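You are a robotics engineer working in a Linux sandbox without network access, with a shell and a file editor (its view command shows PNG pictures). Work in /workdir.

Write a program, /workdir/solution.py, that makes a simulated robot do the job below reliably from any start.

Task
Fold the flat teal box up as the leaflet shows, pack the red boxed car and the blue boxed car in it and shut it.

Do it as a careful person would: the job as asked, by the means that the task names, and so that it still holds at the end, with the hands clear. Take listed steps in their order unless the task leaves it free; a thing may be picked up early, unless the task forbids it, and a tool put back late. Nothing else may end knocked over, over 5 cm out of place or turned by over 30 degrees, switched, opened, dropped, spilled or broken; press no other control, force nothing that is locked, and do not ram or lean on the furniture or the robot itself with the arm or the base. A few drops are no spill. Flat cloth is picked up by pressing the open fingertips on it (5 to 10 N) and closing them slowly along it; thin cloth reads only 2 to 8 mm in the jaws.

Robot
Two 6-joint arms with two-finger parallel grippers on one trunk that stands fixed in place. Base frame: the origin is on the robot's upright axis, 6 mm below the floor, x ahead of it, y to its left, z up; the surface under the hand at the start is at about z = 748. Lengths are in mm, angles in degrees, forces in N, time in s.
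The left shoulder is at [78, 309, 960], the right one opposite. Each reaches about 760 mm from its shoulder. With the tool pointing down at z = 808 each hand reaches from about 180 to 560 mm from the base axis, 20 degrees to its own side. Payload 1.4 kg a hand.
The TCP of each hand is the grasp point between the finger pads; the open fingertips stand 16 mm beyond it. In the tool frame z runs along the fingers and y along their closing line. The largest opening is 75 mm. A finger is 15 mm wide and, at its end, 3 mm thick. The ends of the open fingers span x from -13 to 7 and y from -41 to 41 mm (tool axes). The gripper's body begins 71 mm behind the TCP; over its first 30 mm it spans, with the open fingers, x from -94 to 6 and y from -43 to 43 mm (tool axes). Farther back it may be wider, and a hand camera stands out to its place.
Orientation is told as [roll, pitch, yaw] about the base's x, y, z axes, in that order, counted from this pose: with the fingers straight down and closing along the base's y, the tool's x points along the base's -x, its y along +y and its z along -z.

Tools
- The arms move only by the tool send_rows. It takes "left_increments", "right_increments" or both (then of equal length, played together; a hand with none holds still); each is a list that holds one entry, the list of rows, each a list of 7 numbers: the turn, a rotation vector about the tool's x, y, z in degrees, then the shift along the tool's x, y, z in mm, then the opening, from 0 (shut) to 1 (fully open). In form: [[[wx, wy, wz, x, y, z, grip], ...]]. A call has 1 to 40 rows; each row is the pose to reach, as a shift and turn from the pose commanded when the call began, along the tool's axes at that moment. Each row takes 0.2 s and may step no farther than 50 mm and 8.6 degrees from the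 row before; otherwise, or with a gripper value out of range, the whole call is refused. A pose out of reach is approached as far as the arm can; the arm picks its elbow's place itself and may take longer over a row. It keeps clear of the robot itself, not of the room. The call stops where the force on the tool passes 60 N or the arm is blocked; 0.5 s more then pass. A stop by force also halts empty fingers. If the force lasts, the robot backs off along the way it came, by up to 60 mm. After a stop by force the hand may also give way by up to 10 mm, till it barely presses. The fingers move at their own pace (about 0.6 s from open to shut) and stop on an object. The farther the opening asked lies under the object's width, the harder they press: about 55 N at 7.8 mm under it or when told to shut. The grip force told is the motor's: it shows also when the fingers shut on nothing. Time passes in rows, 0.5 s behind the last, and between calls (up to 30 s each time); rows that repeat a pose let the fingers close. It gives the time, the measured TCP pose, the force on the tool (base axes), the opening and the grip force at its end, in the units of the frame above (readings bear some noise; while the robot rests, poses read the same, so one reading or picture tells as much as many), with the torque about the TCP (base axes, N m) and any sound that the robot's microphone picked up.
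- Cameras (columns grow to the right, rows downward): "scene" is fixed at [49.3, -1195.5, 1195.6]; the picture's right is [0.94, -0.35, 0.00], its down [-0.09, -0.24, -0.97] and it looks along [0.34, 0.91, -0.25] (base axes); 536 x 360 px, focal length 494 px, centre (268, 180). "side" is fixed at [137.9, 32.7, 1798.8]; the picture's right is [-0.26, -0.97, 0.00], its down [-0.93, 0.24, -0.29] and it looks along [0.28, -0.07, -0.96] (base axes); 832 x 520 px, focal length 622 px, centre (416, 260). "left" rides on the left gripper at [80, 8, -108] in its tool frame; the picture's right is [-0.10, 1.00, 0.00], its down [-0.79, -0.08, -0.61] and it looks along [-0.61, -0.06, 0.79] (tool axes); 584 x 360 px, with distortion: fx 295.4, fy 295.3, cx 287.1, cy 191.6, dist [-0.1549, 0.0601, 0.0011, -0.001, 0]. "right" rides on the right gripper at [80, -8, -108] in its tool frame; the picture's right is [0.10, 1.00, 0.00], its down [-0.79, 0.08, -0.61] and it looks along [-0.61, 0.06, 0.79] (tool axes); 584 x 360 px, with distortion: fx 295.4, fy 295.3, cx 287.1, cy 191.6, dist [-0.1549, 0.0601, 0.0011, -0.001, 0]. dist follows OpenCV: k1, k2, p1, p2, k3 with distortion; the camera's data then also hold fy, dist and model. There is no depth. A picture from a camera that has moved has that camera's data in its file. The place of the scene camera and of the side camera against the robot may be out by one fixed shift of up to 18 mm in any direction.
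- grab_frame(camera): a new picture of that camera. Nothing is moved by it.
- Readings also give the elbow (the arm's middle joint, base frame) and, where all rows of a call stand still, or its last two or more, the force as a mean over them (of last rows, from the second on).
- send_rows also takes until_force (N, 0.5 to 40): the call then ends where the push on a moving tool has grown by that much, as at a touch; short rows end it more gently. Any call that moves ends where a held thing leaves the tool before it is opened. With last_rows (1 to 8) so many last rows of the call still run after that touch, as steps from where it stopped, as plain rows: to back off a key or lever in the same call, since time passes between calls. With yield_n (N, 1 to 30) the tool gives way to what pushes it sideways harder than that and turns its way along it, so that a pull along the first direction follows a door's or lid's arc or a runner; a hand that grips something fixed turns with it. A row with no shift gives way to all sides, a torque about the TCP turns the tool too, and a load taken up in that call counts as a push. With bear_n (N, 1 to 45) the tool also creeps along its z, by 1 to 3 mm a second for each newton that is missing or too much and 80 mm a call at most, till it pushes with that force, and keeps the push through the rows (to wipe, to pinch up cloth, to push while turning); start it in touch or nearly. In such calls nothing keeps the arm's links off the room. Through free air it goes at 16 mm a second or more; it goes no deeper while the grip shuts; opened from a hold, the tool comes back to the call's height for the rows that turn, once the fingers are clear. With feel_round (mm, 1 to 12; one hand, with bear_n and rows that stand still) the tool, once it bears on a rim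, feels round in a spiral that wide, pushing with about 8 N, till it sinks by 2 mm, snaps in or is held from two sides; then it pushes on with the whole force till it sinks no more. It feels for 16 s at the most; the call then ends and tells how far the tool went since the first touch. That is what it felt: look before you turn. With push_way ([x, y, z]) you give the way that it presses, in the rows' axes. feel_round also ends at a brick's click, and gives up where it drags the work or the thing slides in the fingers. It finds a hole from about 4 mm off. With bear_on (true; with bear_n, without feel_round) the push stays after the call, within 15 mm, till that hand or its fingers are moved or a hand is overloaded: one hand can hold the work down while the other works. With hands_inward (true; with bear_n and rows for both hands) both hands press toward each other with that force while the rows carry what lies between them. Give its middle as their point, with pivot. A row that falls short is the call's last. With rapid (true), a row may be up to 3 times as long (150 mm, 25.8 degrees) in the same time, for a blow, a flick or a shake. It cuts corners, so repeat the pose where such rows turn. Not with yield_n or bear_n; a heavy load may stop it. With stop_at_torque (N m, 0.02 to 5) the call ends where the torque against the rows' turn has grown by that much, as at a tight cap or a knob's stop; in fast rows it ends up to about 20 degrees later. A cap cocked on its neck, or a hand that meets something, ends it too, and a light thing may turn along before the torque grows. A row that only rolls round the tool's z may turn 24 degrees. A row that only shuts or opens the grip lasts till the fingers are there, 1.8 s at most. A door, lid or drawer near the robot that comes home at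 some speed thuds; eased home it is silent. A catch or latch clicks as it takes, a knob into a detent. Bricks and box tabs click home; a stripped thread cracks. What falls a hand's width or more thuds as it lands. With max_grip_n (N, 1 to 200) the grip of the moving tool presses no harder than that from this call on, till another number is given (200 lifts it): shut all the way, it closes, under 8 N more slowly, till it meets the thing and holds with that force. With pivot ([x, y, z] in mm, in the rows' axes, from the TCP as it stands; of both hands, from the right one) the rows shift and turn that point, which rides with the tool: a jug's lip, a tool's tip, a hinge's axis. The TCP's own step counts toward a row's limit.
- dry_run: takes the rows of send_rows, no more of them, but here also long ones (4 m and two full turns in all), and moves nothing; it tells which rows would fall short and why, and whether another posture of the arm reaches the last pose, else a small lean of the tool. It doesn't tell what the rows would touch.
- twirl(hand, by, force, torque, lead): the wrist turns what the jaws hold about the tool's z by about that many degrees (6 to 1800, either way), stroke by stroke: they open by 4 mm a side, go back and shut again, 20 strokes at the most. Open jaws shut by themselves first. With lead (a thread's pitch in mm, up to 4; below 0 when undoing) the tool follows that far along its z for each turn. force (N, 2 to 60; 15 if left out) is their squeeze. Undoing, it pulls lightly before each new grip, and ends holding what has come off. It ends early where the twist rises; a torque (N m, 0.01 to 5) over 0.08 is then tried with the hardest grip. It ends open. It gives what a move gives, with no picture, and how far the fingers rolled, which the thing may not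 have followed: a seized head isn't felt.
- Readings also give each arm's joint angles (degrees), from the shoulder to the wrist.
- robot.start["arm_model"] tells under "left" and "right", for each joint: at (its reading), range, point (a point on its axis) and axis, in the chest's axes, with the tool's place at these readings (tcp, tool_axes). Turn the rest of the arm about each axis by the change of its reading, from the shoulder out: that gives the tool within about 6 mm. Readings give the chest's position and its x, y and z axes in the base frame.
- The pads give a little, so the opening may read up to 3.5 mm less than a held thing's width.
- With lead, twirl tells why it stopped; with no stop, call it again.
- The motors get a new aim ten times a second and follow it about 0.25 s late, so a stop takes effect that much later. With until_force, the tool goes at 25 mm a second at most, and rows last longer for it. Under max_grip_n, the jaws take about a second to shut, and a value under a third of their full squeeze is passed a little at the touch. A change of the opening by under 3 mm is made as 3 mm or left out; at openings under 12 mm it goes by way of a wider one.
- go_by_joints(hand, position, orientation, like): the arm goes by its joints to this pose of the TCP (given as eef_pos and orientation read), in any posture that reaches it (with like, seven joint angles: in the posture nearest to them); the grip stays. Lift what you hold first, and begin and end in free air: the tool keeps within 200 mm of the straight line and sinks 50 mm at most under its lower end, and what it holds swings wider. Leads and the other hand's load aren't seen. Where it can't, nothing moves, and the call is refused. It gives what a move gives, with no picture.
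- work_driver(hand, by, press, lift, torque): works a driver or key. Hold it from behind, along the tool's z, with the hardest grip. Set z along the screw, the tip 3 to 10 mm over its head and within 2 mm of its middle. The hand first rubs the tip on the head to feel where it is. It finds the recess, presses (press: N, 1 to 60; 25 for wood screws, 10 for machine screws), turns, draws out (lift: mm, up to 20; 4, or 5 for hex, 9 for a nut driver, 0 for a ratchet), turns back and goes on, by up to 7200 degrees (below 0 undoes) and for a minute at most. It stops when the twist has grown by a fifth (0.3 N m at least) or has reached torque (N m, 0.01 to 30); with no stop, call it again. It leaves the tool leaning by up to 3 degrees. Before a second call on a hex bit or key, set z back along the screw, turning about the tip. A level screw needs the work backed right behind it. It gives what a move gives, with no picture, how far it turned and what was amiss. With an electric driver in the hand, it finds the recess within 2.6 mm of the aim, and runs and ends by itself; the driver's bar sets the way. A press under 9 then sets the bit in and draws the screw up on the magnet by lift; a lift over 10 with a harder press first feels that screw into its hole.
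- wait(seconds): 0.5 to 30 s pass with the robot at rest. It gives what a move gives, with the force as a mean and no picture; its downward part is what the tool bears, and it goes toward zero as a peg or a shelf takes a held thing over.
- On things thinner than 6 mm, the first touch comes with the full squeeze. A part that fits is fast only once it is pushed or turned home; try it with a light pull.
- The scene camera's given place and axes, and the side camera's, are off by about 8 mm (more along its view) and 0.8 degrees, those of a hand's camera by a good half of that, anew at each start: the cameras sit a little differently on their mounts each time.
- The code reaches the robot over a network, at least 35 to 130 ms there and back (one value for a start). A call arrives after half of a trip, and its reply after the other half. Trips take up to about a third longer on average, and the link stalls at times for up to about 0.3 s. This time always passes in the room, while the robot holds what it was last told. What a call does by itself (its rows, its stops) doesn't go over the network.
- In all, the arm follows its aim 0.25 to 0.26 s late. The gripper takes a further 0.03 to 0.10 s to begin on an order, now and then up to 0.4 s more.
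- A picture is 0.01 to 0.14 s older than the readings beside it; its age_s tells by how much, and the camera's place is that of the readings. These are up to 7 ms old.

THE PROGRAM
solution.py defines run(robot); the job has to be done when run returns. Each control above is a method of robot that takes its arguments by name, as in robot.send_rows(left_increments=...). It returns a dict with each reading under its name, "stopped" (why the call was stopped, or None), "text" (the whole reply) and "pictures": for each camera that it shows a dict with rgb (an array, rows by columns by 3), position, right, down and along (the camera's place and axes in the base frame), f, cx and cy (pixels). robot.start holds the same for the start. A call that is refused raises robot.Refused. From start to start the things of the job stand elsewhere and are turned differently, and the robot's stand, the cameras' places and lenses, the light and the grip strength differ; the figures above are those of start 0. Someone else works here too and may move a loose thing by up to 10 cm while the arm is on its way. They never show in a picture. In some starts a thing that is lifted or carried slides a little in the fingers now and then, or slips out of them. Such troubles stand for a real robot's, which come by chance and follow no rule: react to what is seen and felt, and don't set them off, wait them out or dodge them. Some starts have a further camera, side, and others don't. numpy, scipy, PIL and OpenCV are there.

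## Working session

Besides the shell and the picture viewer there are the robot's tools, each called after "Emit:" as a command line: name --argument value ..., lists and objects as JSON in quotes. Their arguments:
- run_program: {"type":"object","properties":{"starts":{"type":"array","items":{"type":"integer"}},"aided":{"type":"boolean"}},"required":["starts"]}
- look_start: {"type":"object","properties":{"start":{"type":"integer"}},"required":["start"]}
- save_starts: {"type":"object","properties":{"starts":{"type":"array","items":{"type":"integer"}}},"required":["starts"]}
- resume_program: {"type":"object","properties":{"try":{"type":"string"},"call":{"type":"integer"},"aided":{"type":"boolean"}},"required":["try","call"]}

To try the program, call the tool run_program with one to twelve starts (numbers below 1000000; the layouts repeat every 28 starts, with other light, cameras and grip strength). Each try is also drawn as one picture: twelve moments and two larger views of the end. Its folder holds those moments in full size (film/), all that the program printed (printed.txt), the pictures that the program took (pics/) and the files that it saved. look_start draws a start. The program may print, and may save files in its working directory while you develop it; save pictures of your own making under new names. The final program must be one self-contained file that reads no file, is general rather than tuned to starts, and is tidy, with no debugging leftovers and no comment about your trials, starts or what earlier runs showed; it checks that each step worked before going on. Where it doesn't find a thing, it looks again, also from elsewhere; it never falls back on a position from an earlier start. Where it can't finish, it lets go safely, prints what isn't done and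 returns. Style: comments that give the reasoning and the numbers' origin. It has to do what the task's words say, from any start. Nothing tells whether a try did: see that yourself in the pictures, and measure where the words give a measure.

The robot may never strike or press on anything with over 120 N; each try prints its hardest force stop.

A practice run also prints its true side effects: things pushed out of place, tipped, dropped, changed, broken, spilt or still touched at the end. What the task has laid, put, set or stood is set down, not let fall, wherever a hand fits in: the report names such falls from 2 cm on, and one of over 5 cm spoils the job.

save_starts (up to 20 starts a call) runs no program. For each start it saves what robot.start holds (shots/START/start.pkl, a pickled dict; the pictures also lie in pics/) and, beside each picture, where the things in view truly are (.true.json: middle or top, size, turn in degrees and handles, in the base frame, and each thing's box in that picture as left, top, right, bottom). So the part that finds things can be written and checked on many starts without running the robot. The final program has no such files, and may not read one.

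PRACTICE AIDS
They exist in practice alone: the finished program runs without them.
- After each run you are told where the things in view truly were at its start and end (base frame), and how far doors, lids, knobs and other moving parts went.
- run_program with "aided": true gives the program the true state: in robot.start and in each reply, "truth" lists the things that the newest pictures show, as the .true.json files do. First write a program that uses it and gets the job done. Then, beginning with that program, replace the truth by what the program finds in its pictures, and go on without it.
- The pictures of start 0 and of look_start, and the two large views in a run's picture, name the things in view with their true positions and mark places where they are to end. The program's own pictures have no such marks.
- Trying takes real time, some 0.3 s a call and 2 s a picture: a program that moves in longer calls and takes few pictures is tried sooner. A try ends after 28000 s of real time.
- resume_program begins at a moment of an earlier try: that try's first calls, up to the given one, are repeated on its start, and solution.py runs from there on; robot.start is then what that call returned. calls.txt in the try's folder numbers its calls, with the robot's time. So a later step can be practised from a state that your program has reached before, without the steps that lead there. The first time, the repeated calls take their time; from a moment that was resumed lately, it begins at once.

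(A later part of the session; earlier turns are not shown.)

Emit:
run_program --starts '[16,25,8,9]' --aided true

```text
start 16: the program ran to its end; ended at 197 s after 99 calls; force stops 0; side effects: boxed car broken; boxed car broken; picture: runs/102_start16/film.png
truly, at the start (base frame, mm): flat teal box middle [316.0, -48.0, 736.0], turned -104.0 degrees; boxed car middle [474.0, 129.0, 747.0], turned -169.0 degrees; flat teal box inside top [318.0, -48.0, 737.0], turned -104.0 degrees; boxed car middle [332.0, -304.0, 747.0], turned 126.0 degrees; flat teal box right back ear middle [380.0, -164.0, 736.0], turned to 0.0 degrees (shut 90.0, open 0.0); flat teal box right side middle [293.0, -143.0, 736.0], turned to 0.0 degrees (shut 90.0, open 0.0); square mast middle [415.0, 353.0, 821.0], turned -94.0 degrees; flat teal box right lid wing middle [469.0, -176.0, 736.0], turned to 0.0 degrees (shut 90.0, open 0.0); flat teal box back wall middle [404.0, -69.0, 736.0], turned to -0.0 degrees (shut 90.0, open 0.0); block battery middle [278.0, 402.0, 745.0], turned -94.0 degrees; flat teal box right front ear middle [203.0, -121.0, 736.0], turned to -0.0 degrees (shut 90.0, open 0.0); knurled top nut middle [273.0, 477.0, 746.0], turned 176.0 degrees; flat teal box lid middle [487.0, -90.0, 736.0], turned to -0.0 degrees (shut 90.0, open 0.0); battery cover middle [273.0, 322.0, 747.0], turned -94.0 degrees; flat teal box front wall middle [228.0, -27.0, 736.0], turned to -0.0 degrees (shut 90.0, open 0.0); white lamp pod middle [275.0, 568.0, 746.0], turned -94.0 degrees
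truly, at the end (base frame, mm): flat teal box middle [316.0, -48.0, 736.0], turned -104.0 degrees; boxed car middle [478.0, 133.0, 747.0], turned -168.0 degrees; flat teal box inside top [318.0, -48.0, 737.0], turned -104.0 degrees; boxed car middle [332.0, -306.0, 747.0], turned 126.0 degrees; square mast middle [415.0, 353.0, 821.0], turned -94.0 degrees; battery cover middle [273.0, 322.0, 747.0], turned -94.0 degrees; flat teal box right side middle [293.0, -143.0, 736.0], turned to 0.0 degrees (shut 90.0, open 0.0); flat teal box right back ear middle [380.0, -164.0, 736.0], turned to 0.0 degrees (shut 90.0, open 0.0); block battery middle [278.0, 402.0, 745.0], turned -94.0 degrees; intake manifold middle [383.0, -447.0, 746.0], turned -94.0 degrees; flat teal box right front ear middle [203.0, -121.0, 736.0], turned to -0.0 degrees (shut 90.0, open 0.0); flat teal box right lid wing middle [469.0, -176.0, 736.0], turned to 0.0 degrees (shut 90.0, open 0.0); knurled top nut middle [273.0, 477.0, 746.0], turned 176.0 degrees; flat teal box left front ear middle [249.0, 69.0, 736.0], turned to -0.0 degrees (shut 90.0, open 0.0); flat teal box left side middle [339.0, 47.0, 736.0], turned to 0.0 degrees (shut 90.0, open 0.0); flat teal box back wall middle [404.0, -69.0, 736.0], turned to -0.0 degrees (shut 90.0, open 0.0)
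truly, parts that move: flat teal box right back ear turns from 90 (shut) to 0 (open) degrees: 0 at the start, 0 to 0 on the way, 0 at the end; flat teal box right side turns from 90 (shut) to 0 (open) degrees: 0 at the start, 0 to 0 on the way, 0 at the end; flat teal box right lid wing turns from 90 (shut) to 0 (open) degrees: 0 at the start, 0 to 0 on the way, 0 at the end; flat teal box back wall turns from 90 (shut) to 0 (open) degrees: -0 at the start, -0 to -0 on the way, -0 at the end; flat teal box right front ear turns from 90 (shut) to 0 (open) degrees: -0 at the start, -0 to -0 on the way, -0 at the end; flat teal box lid turns from 90 (shut) to 0 (open) degrees: -0 at the start, -0 to -0 on the way, -0 at the end; flat teal box front wall turns from 90 (shut) to 0 (open) degrees: -0 at the start, -0 to -0 on the way, -0 at the end; flat teal box left front ear turns from 90 (shut) to 0 (open) degrees: -0 at the start, -0 to -0 on the way, -0 at the end

start 25: the program ran to its end; ended at 257 s after 173 calls; force stops 0; side effects: none; picture: runs/102_start25/film.png
truly, at the start (base frame, mm): flat teal box middle [298.0, 83.0, 738.0], turned -102.0 degrees; boxed car middle [300.0, 368.0, 750.0], turned -48.0 degrees; flat teal box inside top [300.0, 82.0, 740.0], turned -102.0 degrees; boxed car middle [362.0, -146.0, 750.0], turned 77.0 degrees; flat teal box right side middle [278.0, -13.0, 738.0], turned to 0.0 degrees (shut 90.0, open 0.0); flat teal box right front ear middle [187.0, 6.0, 738.0], turned to -0.0 degrees (shut 90.0, open 0.0); flat teal box right back ear middle [367.0, -32.0, 738.0], turned to 0.0 degrees (shut 90.0, open 0.0); flat teal box front wall middle [209.0, 101.0, 738.0], turned to -0.0 degrees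 (shut 90.0, open 0.0); flat teal box back wall middle [387.0, 64.0, 738.0], turned to -0.0 degrees (shut 90.0, open 0.0); flat teal box wall top middle [185.0, 106.0, 738.0], turned to -0.0 degrees (shut 90.0, open 0.0); flat teal box inner wall middle [161.0, 111.0, 738.0], turned to 0.0 degrees (shut 90.0, open 0.0); flat teal box right lid wing middle [456.0, -40.0, 738.0], turned to 0.0 degrees (shut 90.0, open 0.0); flat teal box left side middle [318.0, 179.0, 738.0], turned to 0.0 degrees (shut 90.0, open 0.0); flat teal box lid middle [471.0, 47.0, 738.0], turned to -0.0 degrees (shut 90.0, open 0.0); flat teal box left front ear middle [227.0, 197.0, 738.0], turned to -0.0 degrees (shut 90.0, open 0.0); flat teal box left back ear middle [406.0, 160.0, 738.0], turned to 0.0 degrees (shut 90.0, open 0.0)
truly, at the end (base frame, mm): flat teal box middle [298.0, 83.0, 738.0], turned -102.0 degrees; boxed car middle [206.0, 364.0, 750.0], turned -46.0 degrees; flat teal box inside top [300.0, 82.0, 740.0], turned -102.0 degrees; boxed car middle [362.0, -146.0, 750.0], turned 77.0 degrees; crank pulley middle [281.0, -282.0, 745.0], turned -86.0 degrees; carburetor middle [282.0, -362.0, 750.0], turned -86.0 degrees; intake manifold middle [391.0, -274.0, 749.0], turned -86.0 degrees; flat teal box left side middle [318.0, 179.0, 738.0], turned to 0.0 degrees (shut 90.0, open 0.0); flat teal box left front ear middle [227.0, 197.0, 738.0], turned to -0.0 degrees (shut 90.0, open 0.0); finned valve cover middle [392.0, -355.0, 746.0], turned -86.0 degrees; flat teal box left back ear middle [406.0, 160.0, 738.0], turned to 0.0 degrees (shut 90.0, open 0.0); flat teal box front wall middle [209.0, 101.0, 738.0], turned to -0.0 degrees (shut 90.0, open 0.0); flat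 teal box wall top middle [185.0, 106.0, 738.0], turned to -0.0 degrees (shut 90.0, open 0.0); square mast middle [317.0, 522.0, 818.0], turned -86.0 degrees; flat teal box back wall middle [387.0, 64.0, 738.0], turned to -0.0 degrees (shut 90.0, open 0.0); flat teal box inner wall middle [161.0, 111.0, 738.0], turned to 0.0 degrees (shut 90.0, open 0.0)
truly, parts that move: flat teal box right side turns from 90 (shut) to 0 (open) degrees: 0 at the start, 0 to 0 on the way, 0 at the end; flat teal box right front ear turns from 90 (shut) to 0 (open) degrees: -0 at the start, -0 to -0 on the way, -0 at the end; flat teal box right back ear turns from 90 (shut) to 0 (open) degrees: 0 at the start, 0 to 0 on the way, 0 at the end; flat teal box front wall turns from 90 (shut) to 0 (open) degrees: -0 at the start, -0 to -0 on the way, -0 at the end; flat teal box back wall turns from 90 (shut) to 0 (open) degrees: -0 at the start, -0 to -0 on the way, -0 at the end; flat teal box wall top turns from 90 (shut) to 0 (open) degrees: -0 at the start, -0 to -0 on the way, -0 at the end; flat teal box inner wall turns from 90 (shut) to 0 (open) degrees: 0 at the start, 0 to 0 on the way, 0 at the end; flat teal box right lid wing turns from 90 (shut) to 0 (open) degrees: 0 at the start, 0 to 0 on the way, 0 at the end

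start 8: the program ran to its end; ended at 198 s after 99 calls; force stops 0; side effects: boxed car broken; boxed car broken; picture: runs/102_start8/film.png
truly, at the start (base frame, mm): flat teal box middle [438.0, 54.0, 739.0], turned -74.0 degrees; boxed car middle [377.0, 239.0, 753.0], turned 134.0 degrees; flat teal box inside top [440.0, 55.0, 741.0], turned -74.0 degrees; boxed car middle [518.0, -223.0, 753.0], turned -34.0 degrees; carburetor middle [352.0, -401.0, 750.0], turned -95.0 degrees; crank pulley middle [364.0, -321.0, 747.0], turned -95.0 degrees; flat teal box left front ear middle [322.0, 123.0, 739.0], turned to -0.0 degrees (shut 90.0, open 0.0); finned valve cover middle [462.0, -410.0, 747.0], turned -95.0 degrees; flat teal box left side middle [411.0, 148.0, 739.0], turned to 0.0 degrees (shut 90.0, open 0.0); flat teal box wall top middle [327.0, 22.0, 739.0], turned to -0.0 degrees (shut 90.0, open 0.0); flat teal box inner wall middle [304.0, 15.0, 739.0], turned to 0.0 degrees (shut 90.0, open 0.0); flat teal box front wall middle [351.0, 29.0, 739.0], turned to -0.0 degrees (shut 90.0, open 0.0); intake manifold middle [473.0, -330.0, 750.0], turned -95.0 degrees; flat teal box left back ear middle [498.0, 173.0, 739.0], turned to 0.0 degrees (shut 90.0, open 0.0); flat teal box right front ear middle [376.0, -66.0, 739.0], turned to -0.0 degrees (shut 90.0, open 0.0); flat teal box back wall middle [526.0, 79.0, 739.0], turned to -0.0 degrees (shut 90.0, open 0.0)
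truly, at the end (base frame, mm): flat teal box middle [438.0, 54.0, 739.0], turned -74.0 degrees; boxed car middle [383.0, 243.0, 753.0], turned 133.0 degrees; flat teal box inside top [440.0, 55.0, 741.0], turned -74.0 degrees; boxed car middle [511.0, -229.0, 753.0], turned -38.0 degrees; crank pulley middle [364.0, -321.0, 747.0], turned -95.0 degrees; carburetor middle [352.0, -401.0, 750.0], turned -95.0 degrees; flat teal box left front ear middle [322.0, 123.0, 739.0], turned to -0.0 degrees (shut 90.0, open 0.0); flat teal box left side middle [411.0, 148.0, 739.0], turned to 0.0 degrees (shut 90.0, open 0.0); battery cover middle [375.0, 440.0, 750.0], turned -95.0 degrees; intake manifold middle [473.0, -330.0, 750.0], turned -95.0 degrees; flat teal box left back ear middle [498.0, 173.0, 739.0], turned to 0.0 degrees (shut 90.0, open 0.0); finned valve cover middle [462.0, -410.0, 747.0], turned -95.0 degrees; flat teal box right front ear middle [376.0, -66.0, 739.0], turned to -0.0 degrees (shut 90.0, open 0.0); flat teal box front wall middle [351.0, 29.0, 739.0], turned to -0.0 degrees (shut 90.0, open 0.0); square mast middle [518.0, 469.0, 819.0], turned -95.0 degrees; flat teal box wall top middle [327.0, 22.0, 739.0], turned to -0.0 degrees (shut 90.0, open 0.0)
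truly, parts that move: flat teal box left front ear turns from 90 (shut) to 0 (open) degrees: -0 at the start, -0 to -0 on the way, -0 at the end; flat teal box left side turns from 90 (shut) to 0 (open) degrees: 0 at the start, 0 to 0 on the way, 0 at the end; flat teal box wall top turns from 90 (shut) to 0 (open) degrees: -0 at the start, -0 to -0 on the way, -0 at the end; flat teal box inner wall turns from 90 (shut) to 0 (open) degrees: 0 at the start, 0 to 0 on the way, 0 at the end; flat teal box front wall turns from 90 (shut) to 0 (open) degrees: -0 at the start, -0 to -0 on the way, -0 at the end; flat teal box left back ear turns from 90 (shut) to 0 (open) degrees: 0 at the start, 0 to 0 on the way, 0 at the end; flat teal box right front ear turns from 90 (shut) to 0 (open) degrees: -0 at the start, -0 to -0 on the way, -0 at the end; flat teal box back wall turns from 90 (shut) to 0 (open) degrees: -0 at the start, -0 to -0 on the way, -0 at the end

start 9: the program ran to its end; ended at 192 s after 99 calls; force stops 0; side effects: boxed car broken; boxed car broken; picture: runs/102_start9/film.png
truly, at the start (base frame, mm): flat teal box middle [420.0, 21.0, 739.0], turned -75.0 degrees; boxed car middle [446.0, 237.0, 752.0], turned 171.0 degrees; flat teal box inside top [421.0, 22.0, 741.0], turned -75.0 degrees; boxed car middle [377.0, -180.0, 752.0], turned 25.0 degrees; flat teal box left side middle [394.0, 116.0, 739.0], turned to 0.0 degrees (shut 90.0, open 0.0); flat teal box left front ear middle [305.0, 92.0, 739.0], turned to -0.0 degrees (shut 90.0, open 0.0); flat teal box left back ear middle [481.0, 139.0, 739.0], turned to 0.0 degrees (shut 90.0, open 0.0); carburetor middle [377.0, -442.0, 751.0], turned -87.0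 degrees; square mast middle [419.0, 443.0, 830.0], turned -87.0 degrees; battery cover middle [281.0, 394.0, 752.0], turned -87.0 degrees; crank pulley middle [377.0, -361.0, 747.0], turned -87.0 degrees; flat teal box front wall middle [332.0, -2.0, 739.0], turned to -0.0 degrees (shut 90.0, open 0.0); flat teal box wall top middle [308.0, -9.0, 739.0], turned to -0.0 degrees (shut 90.0, open 0.0); flat teal box inner wall middle [284.0, -15.0, 739.0], turned to 0.0 degrees (shut 90.0, open 0.0); flat teal box back wall middle [508.0, 45.0, 739.0], turned to -0.0 degrees (shut 90.0, open 0.0); flat teal box left lid wing middle [570.0, 153.0, 739.0], turned to 0.0 degrees (shut 90.0, open 0.0)
truly, at the end (base frame, mm): flat teal box middle [420.0, 21.0, 739.0], turned -75.0 degrees; boxed car middle [452.0, 238.0, 752.0], turned 172.0 degrees; flat teal box inside top [421.0, 22.0, 741.0], turned -75.0 degrees; boxed car middle [378.0, -172.0, 752.0], turned 26.0 degrees; square mast middle [419.0, 443.0, 830.0], turned -87.0 degrees; crank pulley middle [377.0, -361.0, 747.0], turned -87.0 degrees; battery cover middle [281.0, 394.0, 752.0], turned -87.0 degrees; flat teal box left side middle [394.0, 116.0, 739.0], turned to 0.0 degrees (shut 90.0, open 0.0); carburetor middle [377.0, -442.0, 751.0], turned -87.0 degrees; flat teal box left front ear middle [305.0, 92.0, 739.0], turned to -0.0 degrees (shut 90.0, open 0.0); flat teal box right front ear middle [356.0, -97.0, 739.0], turned to -0.0 degrees (shut 90.0, open 0.0); intake manifold middle [487.0, -355.0, 750.0], turned -87.0 degrees; flat teal box left back ear middle [481.0, 139.0, 739.0], turned to 0.0 degrees (shut 90.0, open 0.0); block battery middle [276.0, 474.0, 748.0], turned -87.0 degrees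; finned valve cover middle [487.0, -435.0, 747.0], turned -87.0 degrees; flat teal box right side middle [445.0, -73.0, 739.0], turned to 0.0 degrees (shut 90.0, open 0.0)
truly, parts that move: flat teal box left side turns from 90 (shut) to 0 (open) degrees: 0 at the start, 0 to 0 on the way, 0 at the end; flat teal box left front ear turns from 90 (shut) to 0 (open) degrees: -0 at the start, -0 to -0 on the way, -0 at the end; flat teal box left back ear turns from 90 (shut) to 0 (open) degrees: 0 at the start, 0 to 0 on the way, 0 at the end; flat teal box front wall turns from 90 (shut) to 0 (open) degrees: -0 at the start, -0 to -0 on the way, -0 at the end; flat teal box wall top turns from 90 (shut) to 0 (open) degrees: -0 at the start, -0 to -0 on the way, -0 at the end; flat teal box inner wall turns from 90 (shut) to 0 (open) degrees: 0 at the start, 0 to 0 on the way, 0 at the end; flat teal box back wall turns from 90 (shut) to 0 (open) degrees: -0 at the start, -0 to -0 on the way, -0 at the end; flat teal box left lid wing turns from 90 (shut) to 0 (open) degrees: 0 at the start, 0 to 0 on the way, 0 at the end
```

```bash
cd /workdir && cat > gr.sh <<'E'
for d in runs/$1_*; do echo -n "${d#runs/}: "; grep -E "gripped|crack|set (red|blue)|width|TROUBLE.*car" $d/dev.txt | sed 's/\[[^]]*crack[^]]*\]/CRACK/; s/\[[^]]*\]//g; s/<.*//' | awk '/width/{printf "| %s>%s ", $4, $7} /gripped/{printf "%s %s %s ", substr($4,1,1), $5, $6} /s set/{printf "(%s %s) ", $5, $6} /CRACK|TROUBLE/{printf "%s %s ", $3, $4}'; echo; done
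E
chmod +x gr.sh; ./gr.sh 102
```

```text
102_start16: | 38.3>64.2 r 37.2 g5 (37.2 g5) | 37.6>64.2 b 37.2 g4 (37.2 g4) | 37.5>66.0 r 36.0 g5 (36.3 g5) | 36.4>65.4 b 35.6 g5 (35.6 g5) | 36.0>65.1 r 35.3 g5 (35.3 g6) | 35.7>64.8 NOTE CRACK b 34.7 g5 (34.7 g5) | 35.1>64.2 NOTE CRACK r 34.4 g6 (34.4 g6) | 34.8>63.9 b 33.8 g6 (33.8 g6) 
102_start25: | 35.8>65.4 r 0.0 g25 TROUBLE the TROUBLE the TROUBLE the TROUBLE the TROUBLE the 
102_start8: | 34.1>65.9 r 33.1 g5 (33.1 g6) | 33.5>65.2 NOTE CRACK b 27.4 g0 (26.6 g6) | 27.4>65.2 NOTE CRACK r 29.2 g3 (29.5 g5) | 27.4>64.8 b 27.0 g6 (27.0 g6) | 27.4>64.4 r 29.2 g5 (29.2 g5) | 27.4>65.2 b 26.3 g6 (26.3 g7) | 26.7>65.2 r 29.2 g6 (28.8 g5) | 26.7>65.2 b 26.3 g7 (26.3 g7) 
102_start9: | 33.5>66.0 r 32.9 g6 (32.9 g7) | 33.3>65.1 b 30.4 g4 (30.6 g6) | 30.7>66.0 r 32.9 g6 (32.9 g6) | 30.7>65.5 NOTE CRACK b 29.7 g7 (29.7 g7) | 30.2>65.1 NOTE CRACK r 29.0 g0 (28.5 g4) | 29.0>63.7 b 29.2 g4 (29.2 g5) | 29.0>64.4 r 28.3 g6 (28.3 g6) | 28.7>64.4 b 29.2 g3 (29.2 g3) 
```

```bash
cd /workdir && head -40 runs/102_start25/dev.txt | cut -c1-200
```

```text
19 26s misfits [2.  1.4 1.5 1.2 0.8 0.8 0.4 0.5 0.3 0.1 0.1 3.7]
19 26s anchor [-1.5  4.9 -1.1] 2.0
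19 26s car red [288.5 371.5 736.9] 135 score 0.59 err [-0.2 -1.3  1. ]
19 26s car blue [ 368.5 -138.5  736.9] 78 score 0.66 err [ 0.2  0.3 -1.5]
21 55s car red [288.5 376.5 736.9] 132 score 0.61 err [-0.2  3.7 -1.5]
22 58s width 35.8 gap 65 65.4
23 63s gripped red [132.   0.   0.] [285.  381.9 744.8] 0.0 g25 <298 83 738 -12 0> 
23 63s TROUBLE the red car is not between the fingers again:12 pick_car:1261  
33 74s let go  
35 76s look l 0.99/211 [-0.7 -0.9  0.5 -0. ]
38 80s car red [400.  180.  736.9] 0 score 0.00 err [ 205.1 -185.6   44. ]
40 83s car red [400.  180.  736.9] 0 score 0.00 err [ 205.1 -185.6   44. ]
42 86s car red [400.  180.  736.9] 0 score 0.00 err [ 205.1 -185.6   44. ]
44 88s car red [400.  180.  736.9] 0 score 0.00 err [ 205.1 -185.6   44. ]
46 91s car red [400.  180.  736.9] 0 score 0.00 err [ 205.1 -185.6   44. ]
49 95s car red [ 528.5 -450.   736.9] 105 score 0.20 err [ 160.2 -311.2   26. ]
51 99s car red [ 528.5 -450.   736.9] 105 score 0.20 err [ 160.2 -311.2   26. ]
53 102s car red [ 368.  -460.   736.9] 125 score 0.24 err [  -0.3 -321.2   46. ]
55 104s car red [ 368.  -460.   736.9] 125 score 0.24 err [  -0.3 -321.2   46. ]
57 107s car red [ 368.  -460.   736.9] 125 score 0.24 err [  -0.3 -321.2   46. ]
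58 111s TROUBLE the red car is not in sight again:12 seek_car:1057  
68 120s let go  
70 122s look l 0.99/213 [-1.  -0.6  0.4  0.1]
73 126s car red [400.  180.  736.9] 0 score 0.00 err [ 205.1 -185.6   44. ]
75 129s car red [400.  180.  736.9] 0 score 0.00 err [ 205.1 -185.6   44. ]
77 132s car red [400.  180.  736.9] 0 score 0.00 err [ 205.1 -185.6   44. ]
79 134s car red [400.  180.  736.9] 0 score 0.00 err [ 205.1 -185.6   44. ]
81 136s car red [400.  180.  736.9] 0 score 0.00 err [ 205.1 -185.6   44. ]
84 141s car red [ 529.  -452.   736.9] 105 score 0.19 err [ 160.7 -313.2   26. ]
86 144s car red [ 529.  -452.   736.9] 105 score 0.19 err [ 160.7 -313.2   26. ]
88 147s car red [ 450.  -461.5  736.9] 132 score 0.26 err [  81.7 -322.7   53.5]
90 150s car red [ 450.  -461.5  736.9] 132 score 0.26 err [  81.7 -322.7   53.5]
92 153s car red [ 450.  -461.5  736.9] 132 score 0.26 err [  81.7 -322.7   53.5]
93 157s TROUBLE the red car is not in sight again:12 seek_car:1057  
103 165s let go  
105 168s look l 0.99/214 [-0.7 -1.4  0.5  0.1]
108 172s car red [400.  180.  736.9] 0 score 0.00 err [ 205.1 -185.6   44. ]
110 175s car red [400.  180.  736.9] 0 score 0.00 err [ 205.1 -185.6   44. ]
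112 178s car red [400.  180.  736.9] 0 score 0.00 err [ 205.1 -185.6   44. ]
114 180s car red [400.  180.  736.9] 0 score 0.00 err [ 205.1 -185.6   44. ]
```

```bash
cd /workdir && ls && cat src/a_*.py src/b_*.py
```

```text
__pycache__
avg.npy
avg.py
bites.py
box.py
build.py
cal1.py
cal2.py
cal3.py
cal4.py
carset.pkl
core.py
d.sh
devh.py
dry.py
dry2.py
e1.py
e2.py
e3.py
e4.py
ed.py
final.py
flex.py
gaps.py
geo.py
gr.sh
gripset.pkl
lay.py
ld.py
lg.py
lg2.py
lib0.py
m2.py
mont.py
ov.sh
pics
plan1.py
rall.py
rc.py
rect.py
rl.py
runs
s2.py
s3.py
shots
solution.py
src
src_bak_072
src_bak_073
src_bak_081
srch.py
st2.py
st3.py
st4.py
st5.py
st6.py
start0
steps.py
t1.py
t10.py
t11.py
t12.py
t13.py
t14.py
t15.py
t16.py
t17.py
t18.py
t19.py
t2.py
t20.pkl
t20.py
t21.py
t22.py
t23.py
t24.py
t25.py
t26.py
t3.py
t30.py
t31.py
t32.py
t33.py
t34.py
t35.py
t36.py
t37.py
t38.py
t39.py
t4.py
t40.py
t41.py
t42.py
t43.py
t44.py
t45.py
t46.py
t47.py
t5.py
t6.py
t7.py
t8.py
t9.py
tab.py
tips.py
v
vis0.py
vt.py
w_all.py
w_bite.py
w_cars.py
w_front.py
w_grip.py
w_grip2.py
w_shut.py
wx.py
"""Fold a flat roll-end mailer box, pack two boxed toy cars in it and shut it.

Units are mm, degrees, N and s.  The box frame has its origin on the table
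under the middle of the box's floor, u toward the lid, v to the left, z up.

The arms are soft and their readings are degrees off, so the program
  * calibrates both arms against the flat blank with the hand cameras,
  * follows the box and the angle of each crease with a model of its panels,
  * pushes by adding to each command the joint deflection that the push needs.
"""
import re
from collections import namedtuple
from contextlib import suppress
from itertools import product

import cv2
import numpy as np
from scipy.ndimage import map_coordinates
from scipy.optimize import least_squares
from scipy.spatial.transform import Rotation


class Trouble(Exception):
    """A step did not come out as it should."""


def expect(condition, complaint):
    if not condition:
        raise Trouble(complaint)


# ---------------------------------------------------------------- geometry

U, V, Z = np.eye(3)
NOTHING = np.zeros(3)


def vec(*x):
    return np.array(x, float)


def norm(v):
    return float(np.linalg.norm(v))


def sin(a):
    return np.sin(np.radians(a))


def cos(a):
    return np.cos(np.radians(a))


def atan(y, x):
    return np.degrees(np.arctan2(y, x))


def wrap(a, period=360):
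    return (a + period / 2) % period - period / 2


def heading(a):
    """Level unit vector at the angle a from the first axis."""
    return vec(cos(a), sin(a), 0)


def turn(rotvec):
    return cv2.Rodrigues(np.radians(np.asarray(rotvec, float)))[0]


def rotvec(R):
    return Rotation.from_matrix(R).as_rotvec(degrees=True)


def sweep(a, b, step):
    """Values after a up to b, no farther apart than step."""
    return np.linspace(a, b, int(abs(b - a) / step) + 2)[1:]


def tool(camera, lean=0, toward=0):
    """Tool axes: fingers down, the camera's side at the heading `camera`,
    the wrist leaning by `lean` to the heading `toward`."""
    x = heading(camera)
    return turn(np.cross(Z, heading(toward)) * lean) @ np.array([x, np.cross(-Z, x), -Z]).T


class Frame(namedtuple('Frame', 'origin yaw')):
    """A level frame on the table."""

    @property
    def axes(self):
        return turn(Z * self.yaw)

    def to_base(self, p):
        return self.origin + np.asarray(p, float) @ self.axes.T

    def from_base(self, p):
        return (p - self.origin) @ self.axes


# -------------------------------------------------------------------- arms

Pose = namedtuple('Pose', 'p R opening wrench')
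OPEN = 75.0
TIP = 16.0                                  # fingertips beyond the TCP
STIFFNESS = vec(80, 80, 80, 10, 10, 10)     # N m/rad: deflection against force read
LEAD = 182                                  # a command 200 mm ahead of the tool counts as blocked
# Balls that cover a hand: x, z (tool frame) and radius.
HAND_BALLS = ((-20, -25, 45), (-44, -65, 62), (-44, -130, 42), (-44, -180, 45), (85, -120, 28), (35, -140, 25))
SHELF_EDGE = vec(168, 893)                  # x and z of the robot's own shelf under its shoulders
MID_POSTURE = vec(25, 40, 95, 45, 90, 0)
# Spread of an arm's errors: joint zeros (degrees), joint scales (degrees per
# radian), sag (degrees per N m), and the camera's mount (mm, degrees).
ERROR_SPREAD = vec(1.5, 1.5, 1.5, 4, 2, 4, .5, 1, .5, .5, .5, .2,
                   .001, .08, .1, .4, .6, .1, 4, 4, 4, .4, .4, .4)


def braced(hold, push):
    """The hold, taking up most of the level part of the other hand's push."""
    force = -0.8 * push.wrench[:3] * (1, 1, 0)
    return hold._replace(wrench=hold.wrench + np.r_[force, np.cross(push.p - hold.p, force) * Z])


class Arm:
    """Kinematics, calibration and commanded state of one arm."""

    JOINTS = [0, 1, 3, 4, 5, 6]             # the third reading is a fixed joint
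    neighbour = ()                          # the other arm where it parks

    def __init__(self, link, name):
        self.link, self.name = link, name
        self.sign = 1 if name == 'left' else -1
        start = link.reply
        model, chest = start['arm_model'][name], vec(*start['chest position'])
        self.zero, self.range, points, axes = (
            np.array(model[k], float)[self.JOINTS] for k in ('at', 'range', 'point', 'axis'))
        self.points = points + chest
        self.axes = axes / np.linalg.norm(axes, axis=1, keepdims=True)
        self.tcp = vec(*model['tcp']) + chest
        self.tool_axes = Rotation.from_matrix(np.array(model['tool_axes']).T).as_matrix()
        self.mid_load = self.own_weight(MID_POSTURE)
        self.errors = np.zeros(len(ERROR_SPREAD))
        self.frame = Frame(NOTHING, 0.0)    # the box frame as this arm sees it
        self.q = self.zero
        self.read(start)
        self.bias = np.zeros(6)
        self.rebase(min(OPEN, self.width))

    # Kinematics

    def chain(self, q):
        """TCP, tool axes, and a point and the axis of each joint."""
        R, t, points, axes = np.eye(3), NOTHING, [], []
        for point, axis, angle in zip(self.points, self.axes, q - self.zero):
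            points.append(R @ point + t)
            axes.append(R @ axis)
            R = R @ turn(axis * angle)
            t = points[-1] - R @ point
        return R @ self.tcp + t, R @ self.tool_axes, np.array(points), np.array(axes)

    def jacobian(self, q):
        p, _, points, axes = self.chain(q)
        return np.vstack([np.cross(axes, p - points).T, axes.T])

    def inverse(self, p, R, q=None):
        """Joint angles for a tool pose, and how far they miss it."""
        if q is None:
            swing = atan(*(p - self.points[0])[1::-1])
            roll = self.sign * wrap(atan(R[1, 0], R[0, 0]) - swing - 180)
            q = vec(-self.sign * swing, 35, 90, 50, 90, roll)
        scale = vec(1, 1, 1, 200, 200, 200)  # a radian counts as 200 mm
        for _ in range(60):
            p_now, R_now = self.chain(q)[:2]
            miss = scale * np.r_[p - p_now, np.radians(rotvec(R @ R_now.T))]
            if norm(miss) < 0.03:
                break
            J = scale[:, None] * self.jacobian(q)
            step = np.degrees(np.linalg.solve(J.T @ J + 25 * np.eye(6), J.T @ miss))
            q = q + step * min(1, 20 / abs(step).max())
        return q, norm(miss)

    def margin(self, q):
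        return np.minimum(q - self.range[:, 0], self.range[:, 1] - q).min()

    # Calibration: true joint angles = readings + zero, scale and sag errors

    def own_weight(self, q):
        """Joint torques from rough link masses; only their trend matters."""
        p, R, at, axes = self.chain(q)
        centres = np.array([(at[1] + at[2]) / 2, (at[2] + at[3]) / 2, (at[3] + at[4]) / 2,
                            at[4], p + R @ vec(-40, 0, -85)])
        kg = vec(1, 1, .4, .4, .8)
        moments = [kg[max(j - 1, 0):] @ (centres[max(j - 1, 0):] - at[j]) for j in range(6)]
        return np.sum(axes * np.cross(moments, -9.81e-3 * Z), axis=1)

    def error_terms(self, q):
        return np.array([np.ones(6), np.radians(q - MID_POSTURE), self.own_weight(q) - self.mid_load])

    def offset(self, q):
        return (self.errors[:18].reshape(3, 6) * self.error_terms(q)).sum(0)

    def pose(self):
        """Where the tool truly is."""
        return self.chain(self.q + self.offset(self.q))[:2]

    def mount(self, errors=None):
        """The camera's place and axes in the tool frame."""
        errors = self.errors if errors is None else errors
        axes = turn(Z * (90 + 5.59 * self.sign)) @ turn(U * -37.76)
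        return vec(80, 8 * self.sign, -108) + errors[18:21], axes @ turn(errors[21:])

    def joints_for(self, pose, q=None):
        """Readings at which the tool truly has this pose, and the command
        that also makes it push with the pose's wrench."""
        true, miss = self.inverse(pose.p, pose.R, None if q is None else q + self.offset(q))
        q = true - self.offset(true - self.offset(true))
        J = self.jacobian(q)
        give = J.T @ pose.wrench / 1000 / STIFFNESS
        command = q + self.bias + np.degrees(give) * LEAD / max(LEAD, norm(J[:3] @ give))
        expect(miss < 1 and self.margin(command) > 1, f'the {self.name} hand cannot reach {pose.p.round()}')
        return q, command

    # State

    def read(self, reply):
        self.reading = vec(*reply[self.name + '_eef_pos']), vec(*reply[self.name + '_orientation'])
        R = Rotation.from_euler('xyz', self.reading[1], degrees=True).as_matrix() @ tool(180)
        # The pose is told more finely than the joint angles are.
        self.q = self.inverse(self.reading[0], R, vec(*reply[self.name + '_joint angles'])[self.JOINTS])[0]
        self.width, self.squeeze = reply[self.name + '_grip_width'], reply[self.name + '_finger_force']

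    def rebase(self, opening):
        """The robot now commands the measured pose."""
        self.sent = self.q
        self.aim = Pose(*self.pose(), opening, np.zeros(6))

    def recalibrate(self, errors):
        self.errors = errors
        q = self.sent - self.bias
        self.aim = Pose(*self.chain(q + self.offset(q))[:2], self.aim.opening, np.zeros(6))

    def trim(self):
        """In free air, take part of the gap between command and reading into
        later commands; the rest is joint friction, which changes sides."""
        self.bias = self.bias + 0.4 * (self.sent - self.q - self.bias)

    # Poses and moves in the box frame

    @staticmethod
    def fingertip(R, gap, side):
        """From the TCP to the point between the fingertips, or to the tip of
        the finger that lies toward `side`."""
        return R @ vec(0, 0 if side is None else np.sign(R[:, 1] @ side) * (gap / 2 + 1), TIP)

    def at(self, point, R, gap=0, side=None, force=NOTHING, opening=None):
        """Pose with a fingertip at `point` that pushes with `force`.  The jaws
        are `gap` apart; a smaller `opening` makes them squeeze."""
        axes = self.frame.axes
        lever, force = axes @ self.fingertip(R, gap, side), axes @ force
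        return Pose(self.frame.to_base(point) - lever, axes @ R,
                    gap if opening is None else opening, np.r_[force, np.cross(lever, force)])

    def tip(self, side=None):
        p, R = self.pose()
        return self.frame.from_base(p) + self.fingertip(self.frame.axes.T @ R, self.width, side)

    def go(self, *poses, **how):
        self.link.move({self: poses}, **how)

    def travel(self, pose, rest=1):
        self.link.travel({self: pose}, rest)

    def jaws(self, opening, grip=None, rest=0):
        self.go(self.aim._replace(opening=opening), grip=grip, rest=rest)

    def shove(self, point, way, R, force, limit, gap, side, holds=()):
        """Push a fingertip to a point, harder along `way` while it lags, up to
        `limit` N.  Returns the force that it took; the arm gives 5 mm per N.
        `holds` has the arm and pose of a hand that keeps the box from sliding."""
        for _ in range(5):
            push = self.at(point, R, gap, side, way * force)
            self.link.move({self: [push], **{arm: [braced(hold, push)] for arm, hold in holds}}, step=6, rest=1)
            lag, before = (point - self.tip(side)) @ way, force
            DEV.note(f'shove {force:.1f} lag {lag:.1f} {point}', self, side)  #dev
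            force = min(limit, force + np.clip(lag / 5, -1, 2))
            if force < before + 0.5:
                break
        return force

    def balls(self, q):
        """Centres and radii of balls that cover the hand and the forearm."""
        p, R, joints, _ = self.chain(q)
        return ([(p + R @ vec(x, 0, z), radius) for x, z, radius in HAND_BALLS]
                + [(centre, 40) for centre in np.linspace(joints[2], joints[3], 6)])

    def can_reach(self, *poses, elbow=5):
        """With room to spare in the joints, the elbow bent, and clear of the shelf and the parked arm."""
        def clear(centre, radius):
            return (norm(np.maximum(centre[::2] - SHELF_EDGE, 0)) > radius + 8
                    and all(norm(centre - c) > radius + r + 50 for c, r in self.neighbour))

        try:
            return all(self.margin(q) > 5 and q[2] > elbow and all(clear(*ball) for ball in self.balls(q))
                       for pose in poses for q in self.joints_for(pose))
        except Trouble:
            return False


class Link:
    """Turns poses into rows, and keeps track of what the robot was told."""

    def __init__(self, robot):
        self.robot, self.reply = robot, robot.start
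        self.arms = Arm(self, 'left'), Arm(self, 'right')
        self.clicks = 0

    def call(self, control, **arguments):
        try:
            self.reply = getattr(self.robot, control)(**arguments)
        except self.robot.Refused as refusal:
            raise Trouble(f'{control} was refused: {refusal}') from None
        self.clicks += sum(sounds.count('click') for sounds in re.findall('heard:.*', self.reply['text']))
        for arm in self.arms:
            arm.read(self.reply)

    def wait(self, seconds):
        self.call('wait', seconds=seconds)

    def picture(self, arm):
        return self.robot.grab_frame(camera=arm.name)['pictures'][arm.name]

    def move(self, ways, step=30, swing=7, rest=0, **how):
        """Straight lines through the poses of each arm, in step with each
        other.  A row spans `step` mm, `swing` degrees and 2.5 N at most."""
        paths = {arm: [arm.aim] for arm in ways}
        for k in range(max(map(len, ways.values()))):
            legs = {arm: (paths[arm][-1], way[min(k, len(way) - 1)]) for arm, way in ways.items()}
            rows = max(max(norm(b.p - a.p) / step, norm(rotvec(a.R.T @ b.R)) / swing,
                           norm((b.wrench - a.wrench)[:3]) / 2.5, 1) for a, b in legs.values())
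            for arm, (a, b) in legs.items():
                paths[arm] += [Pose(a.p + t * (b.p - a.p), a.R @ turn(t * rotvec(a.R.T @ b.R)),
                                    a.opening + t * (b.opening - a.opening),
                                    a.wrench + t * (b.wrench - a.wrench))
                               for t in np.linspace(0, 1, int(np.ceil(rows - 1e-6)) + 1)[1:]]
        commands = {}
        for arm, path in paths.items():
            q, commands[arm] = arm.q, []
            for pose in path[1:]:
                q, command = arm.joints_for(pose, q)
                commands[arm].append((command, pose.opening))
        self.play(commands, rest, **how)
        for arm, path in paths.items():
            arm.aim = path[-1]

    def travel(self, goals, rest=1, **how):
        """A long move through free air.  It is straight in the joints, so the
        wrist never has to roll through its stop."""
        self.play({arm: [(arm.joints_for(pose)[1], pose.opening)] for arm, pose in goals.items()}, rest, **how)
        for arm, pose in goals.items():
            arm.aim = pose

    @staticmethod
    def spaced(commands):
        """The joint commands, with more between those too far apart for a row."""
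        rows = {arm: [(arm.sent, None)] for arm in commands}
        for step in zip(*commands.values()):
            rates = [arm.jacobian(q) @ (end - rows[arm][-1][0]) for arm, (end, _) in zip(rows, step)
                     for q in np.linspace(rows[arm][-1][0], end, 3)]
            count = 1 + int(max(max(norm(np.radians(r[:3])) / 33, norm(r[3:]) / 7.3) for r in rates))
            for arm, (end, opening) in zip(rows, step):
                rows[arm] += [(q, opening) for q in np.linspace(rows[arm][-1][0], end, count + 1)[1:]]
        return {arm: rows[arm][1:] for arm in rows}

    def play(self, commands, rest=0, grip=None):
        """Send joint commands as rows, 40 to a call."""
        todo = self.spaced({arm: rows + rows[-1:] * rest for arm, rows in commands.items()})
        options, stops = {} if grip is None else {'max_grip_n': grip}, 0
        while any(todo.values()):
            self.call('send_rows', **options, **{
                arm.name + '_increments': [self.increments(arm, rows[:40])] for arm, rows in todo.items()})
            DEV.log(self, todo)  #dev
            stop = re.search('.*commanded pose is now the measured|.*out of reach.*', self.reply['text'])
            if not stop:
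                for arm, rows in todo.items():
                    arm.sent, todo[arm] = rows[:40][-1][0], rows[40:]
                continue
            why, row = stop[0], re.search(r'row (\d+)', stop[0])
            for arm in todo if 'out of reach' in why else self.arms:
                arm.rebase(arm.aim.opening)
            # A row that the robot itself misses by next to nothing is tried again.
            stops += 1
            expect(stops < 4 and row and 'short by 0.0 mm' in why, why)
            for arm, rows in todo.items():
                self.resync(arm)
                todo[arm] = rows[min(int(row[1]), len(rows)) - 1:]
            todo = self.spaced(todo)

    @staticmethod
    def increments(arm, rows):
        p0, R0 = arm.chain(arm.sent)[:2]
        poses = [(arm.chain(q), np.clip(opening / OPEN, 0, 1)) for q, opening in rows]
        return [np.r_[rotvec(R0.T @ R), R0.T @ (p - p0), grip].tolist() for (p, R, _, _), grip in poses]

    def resync(self, arm):
        """Rows are relative, so a call that is cut short leaves the commanded pose
        in doubt.  An absolute move to where the hand is makes it known again."""
        q = arm.q
        self.call('go_by_joints', hand=arm.name, position=arm.reading[0].tolist(),
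                  orientation=arm.reading[1].tolist(), like=list(self.reply[arm.name + '_joint angles']))
        arm.rebase(arm.aim.opening)
        arm.sent = q
```

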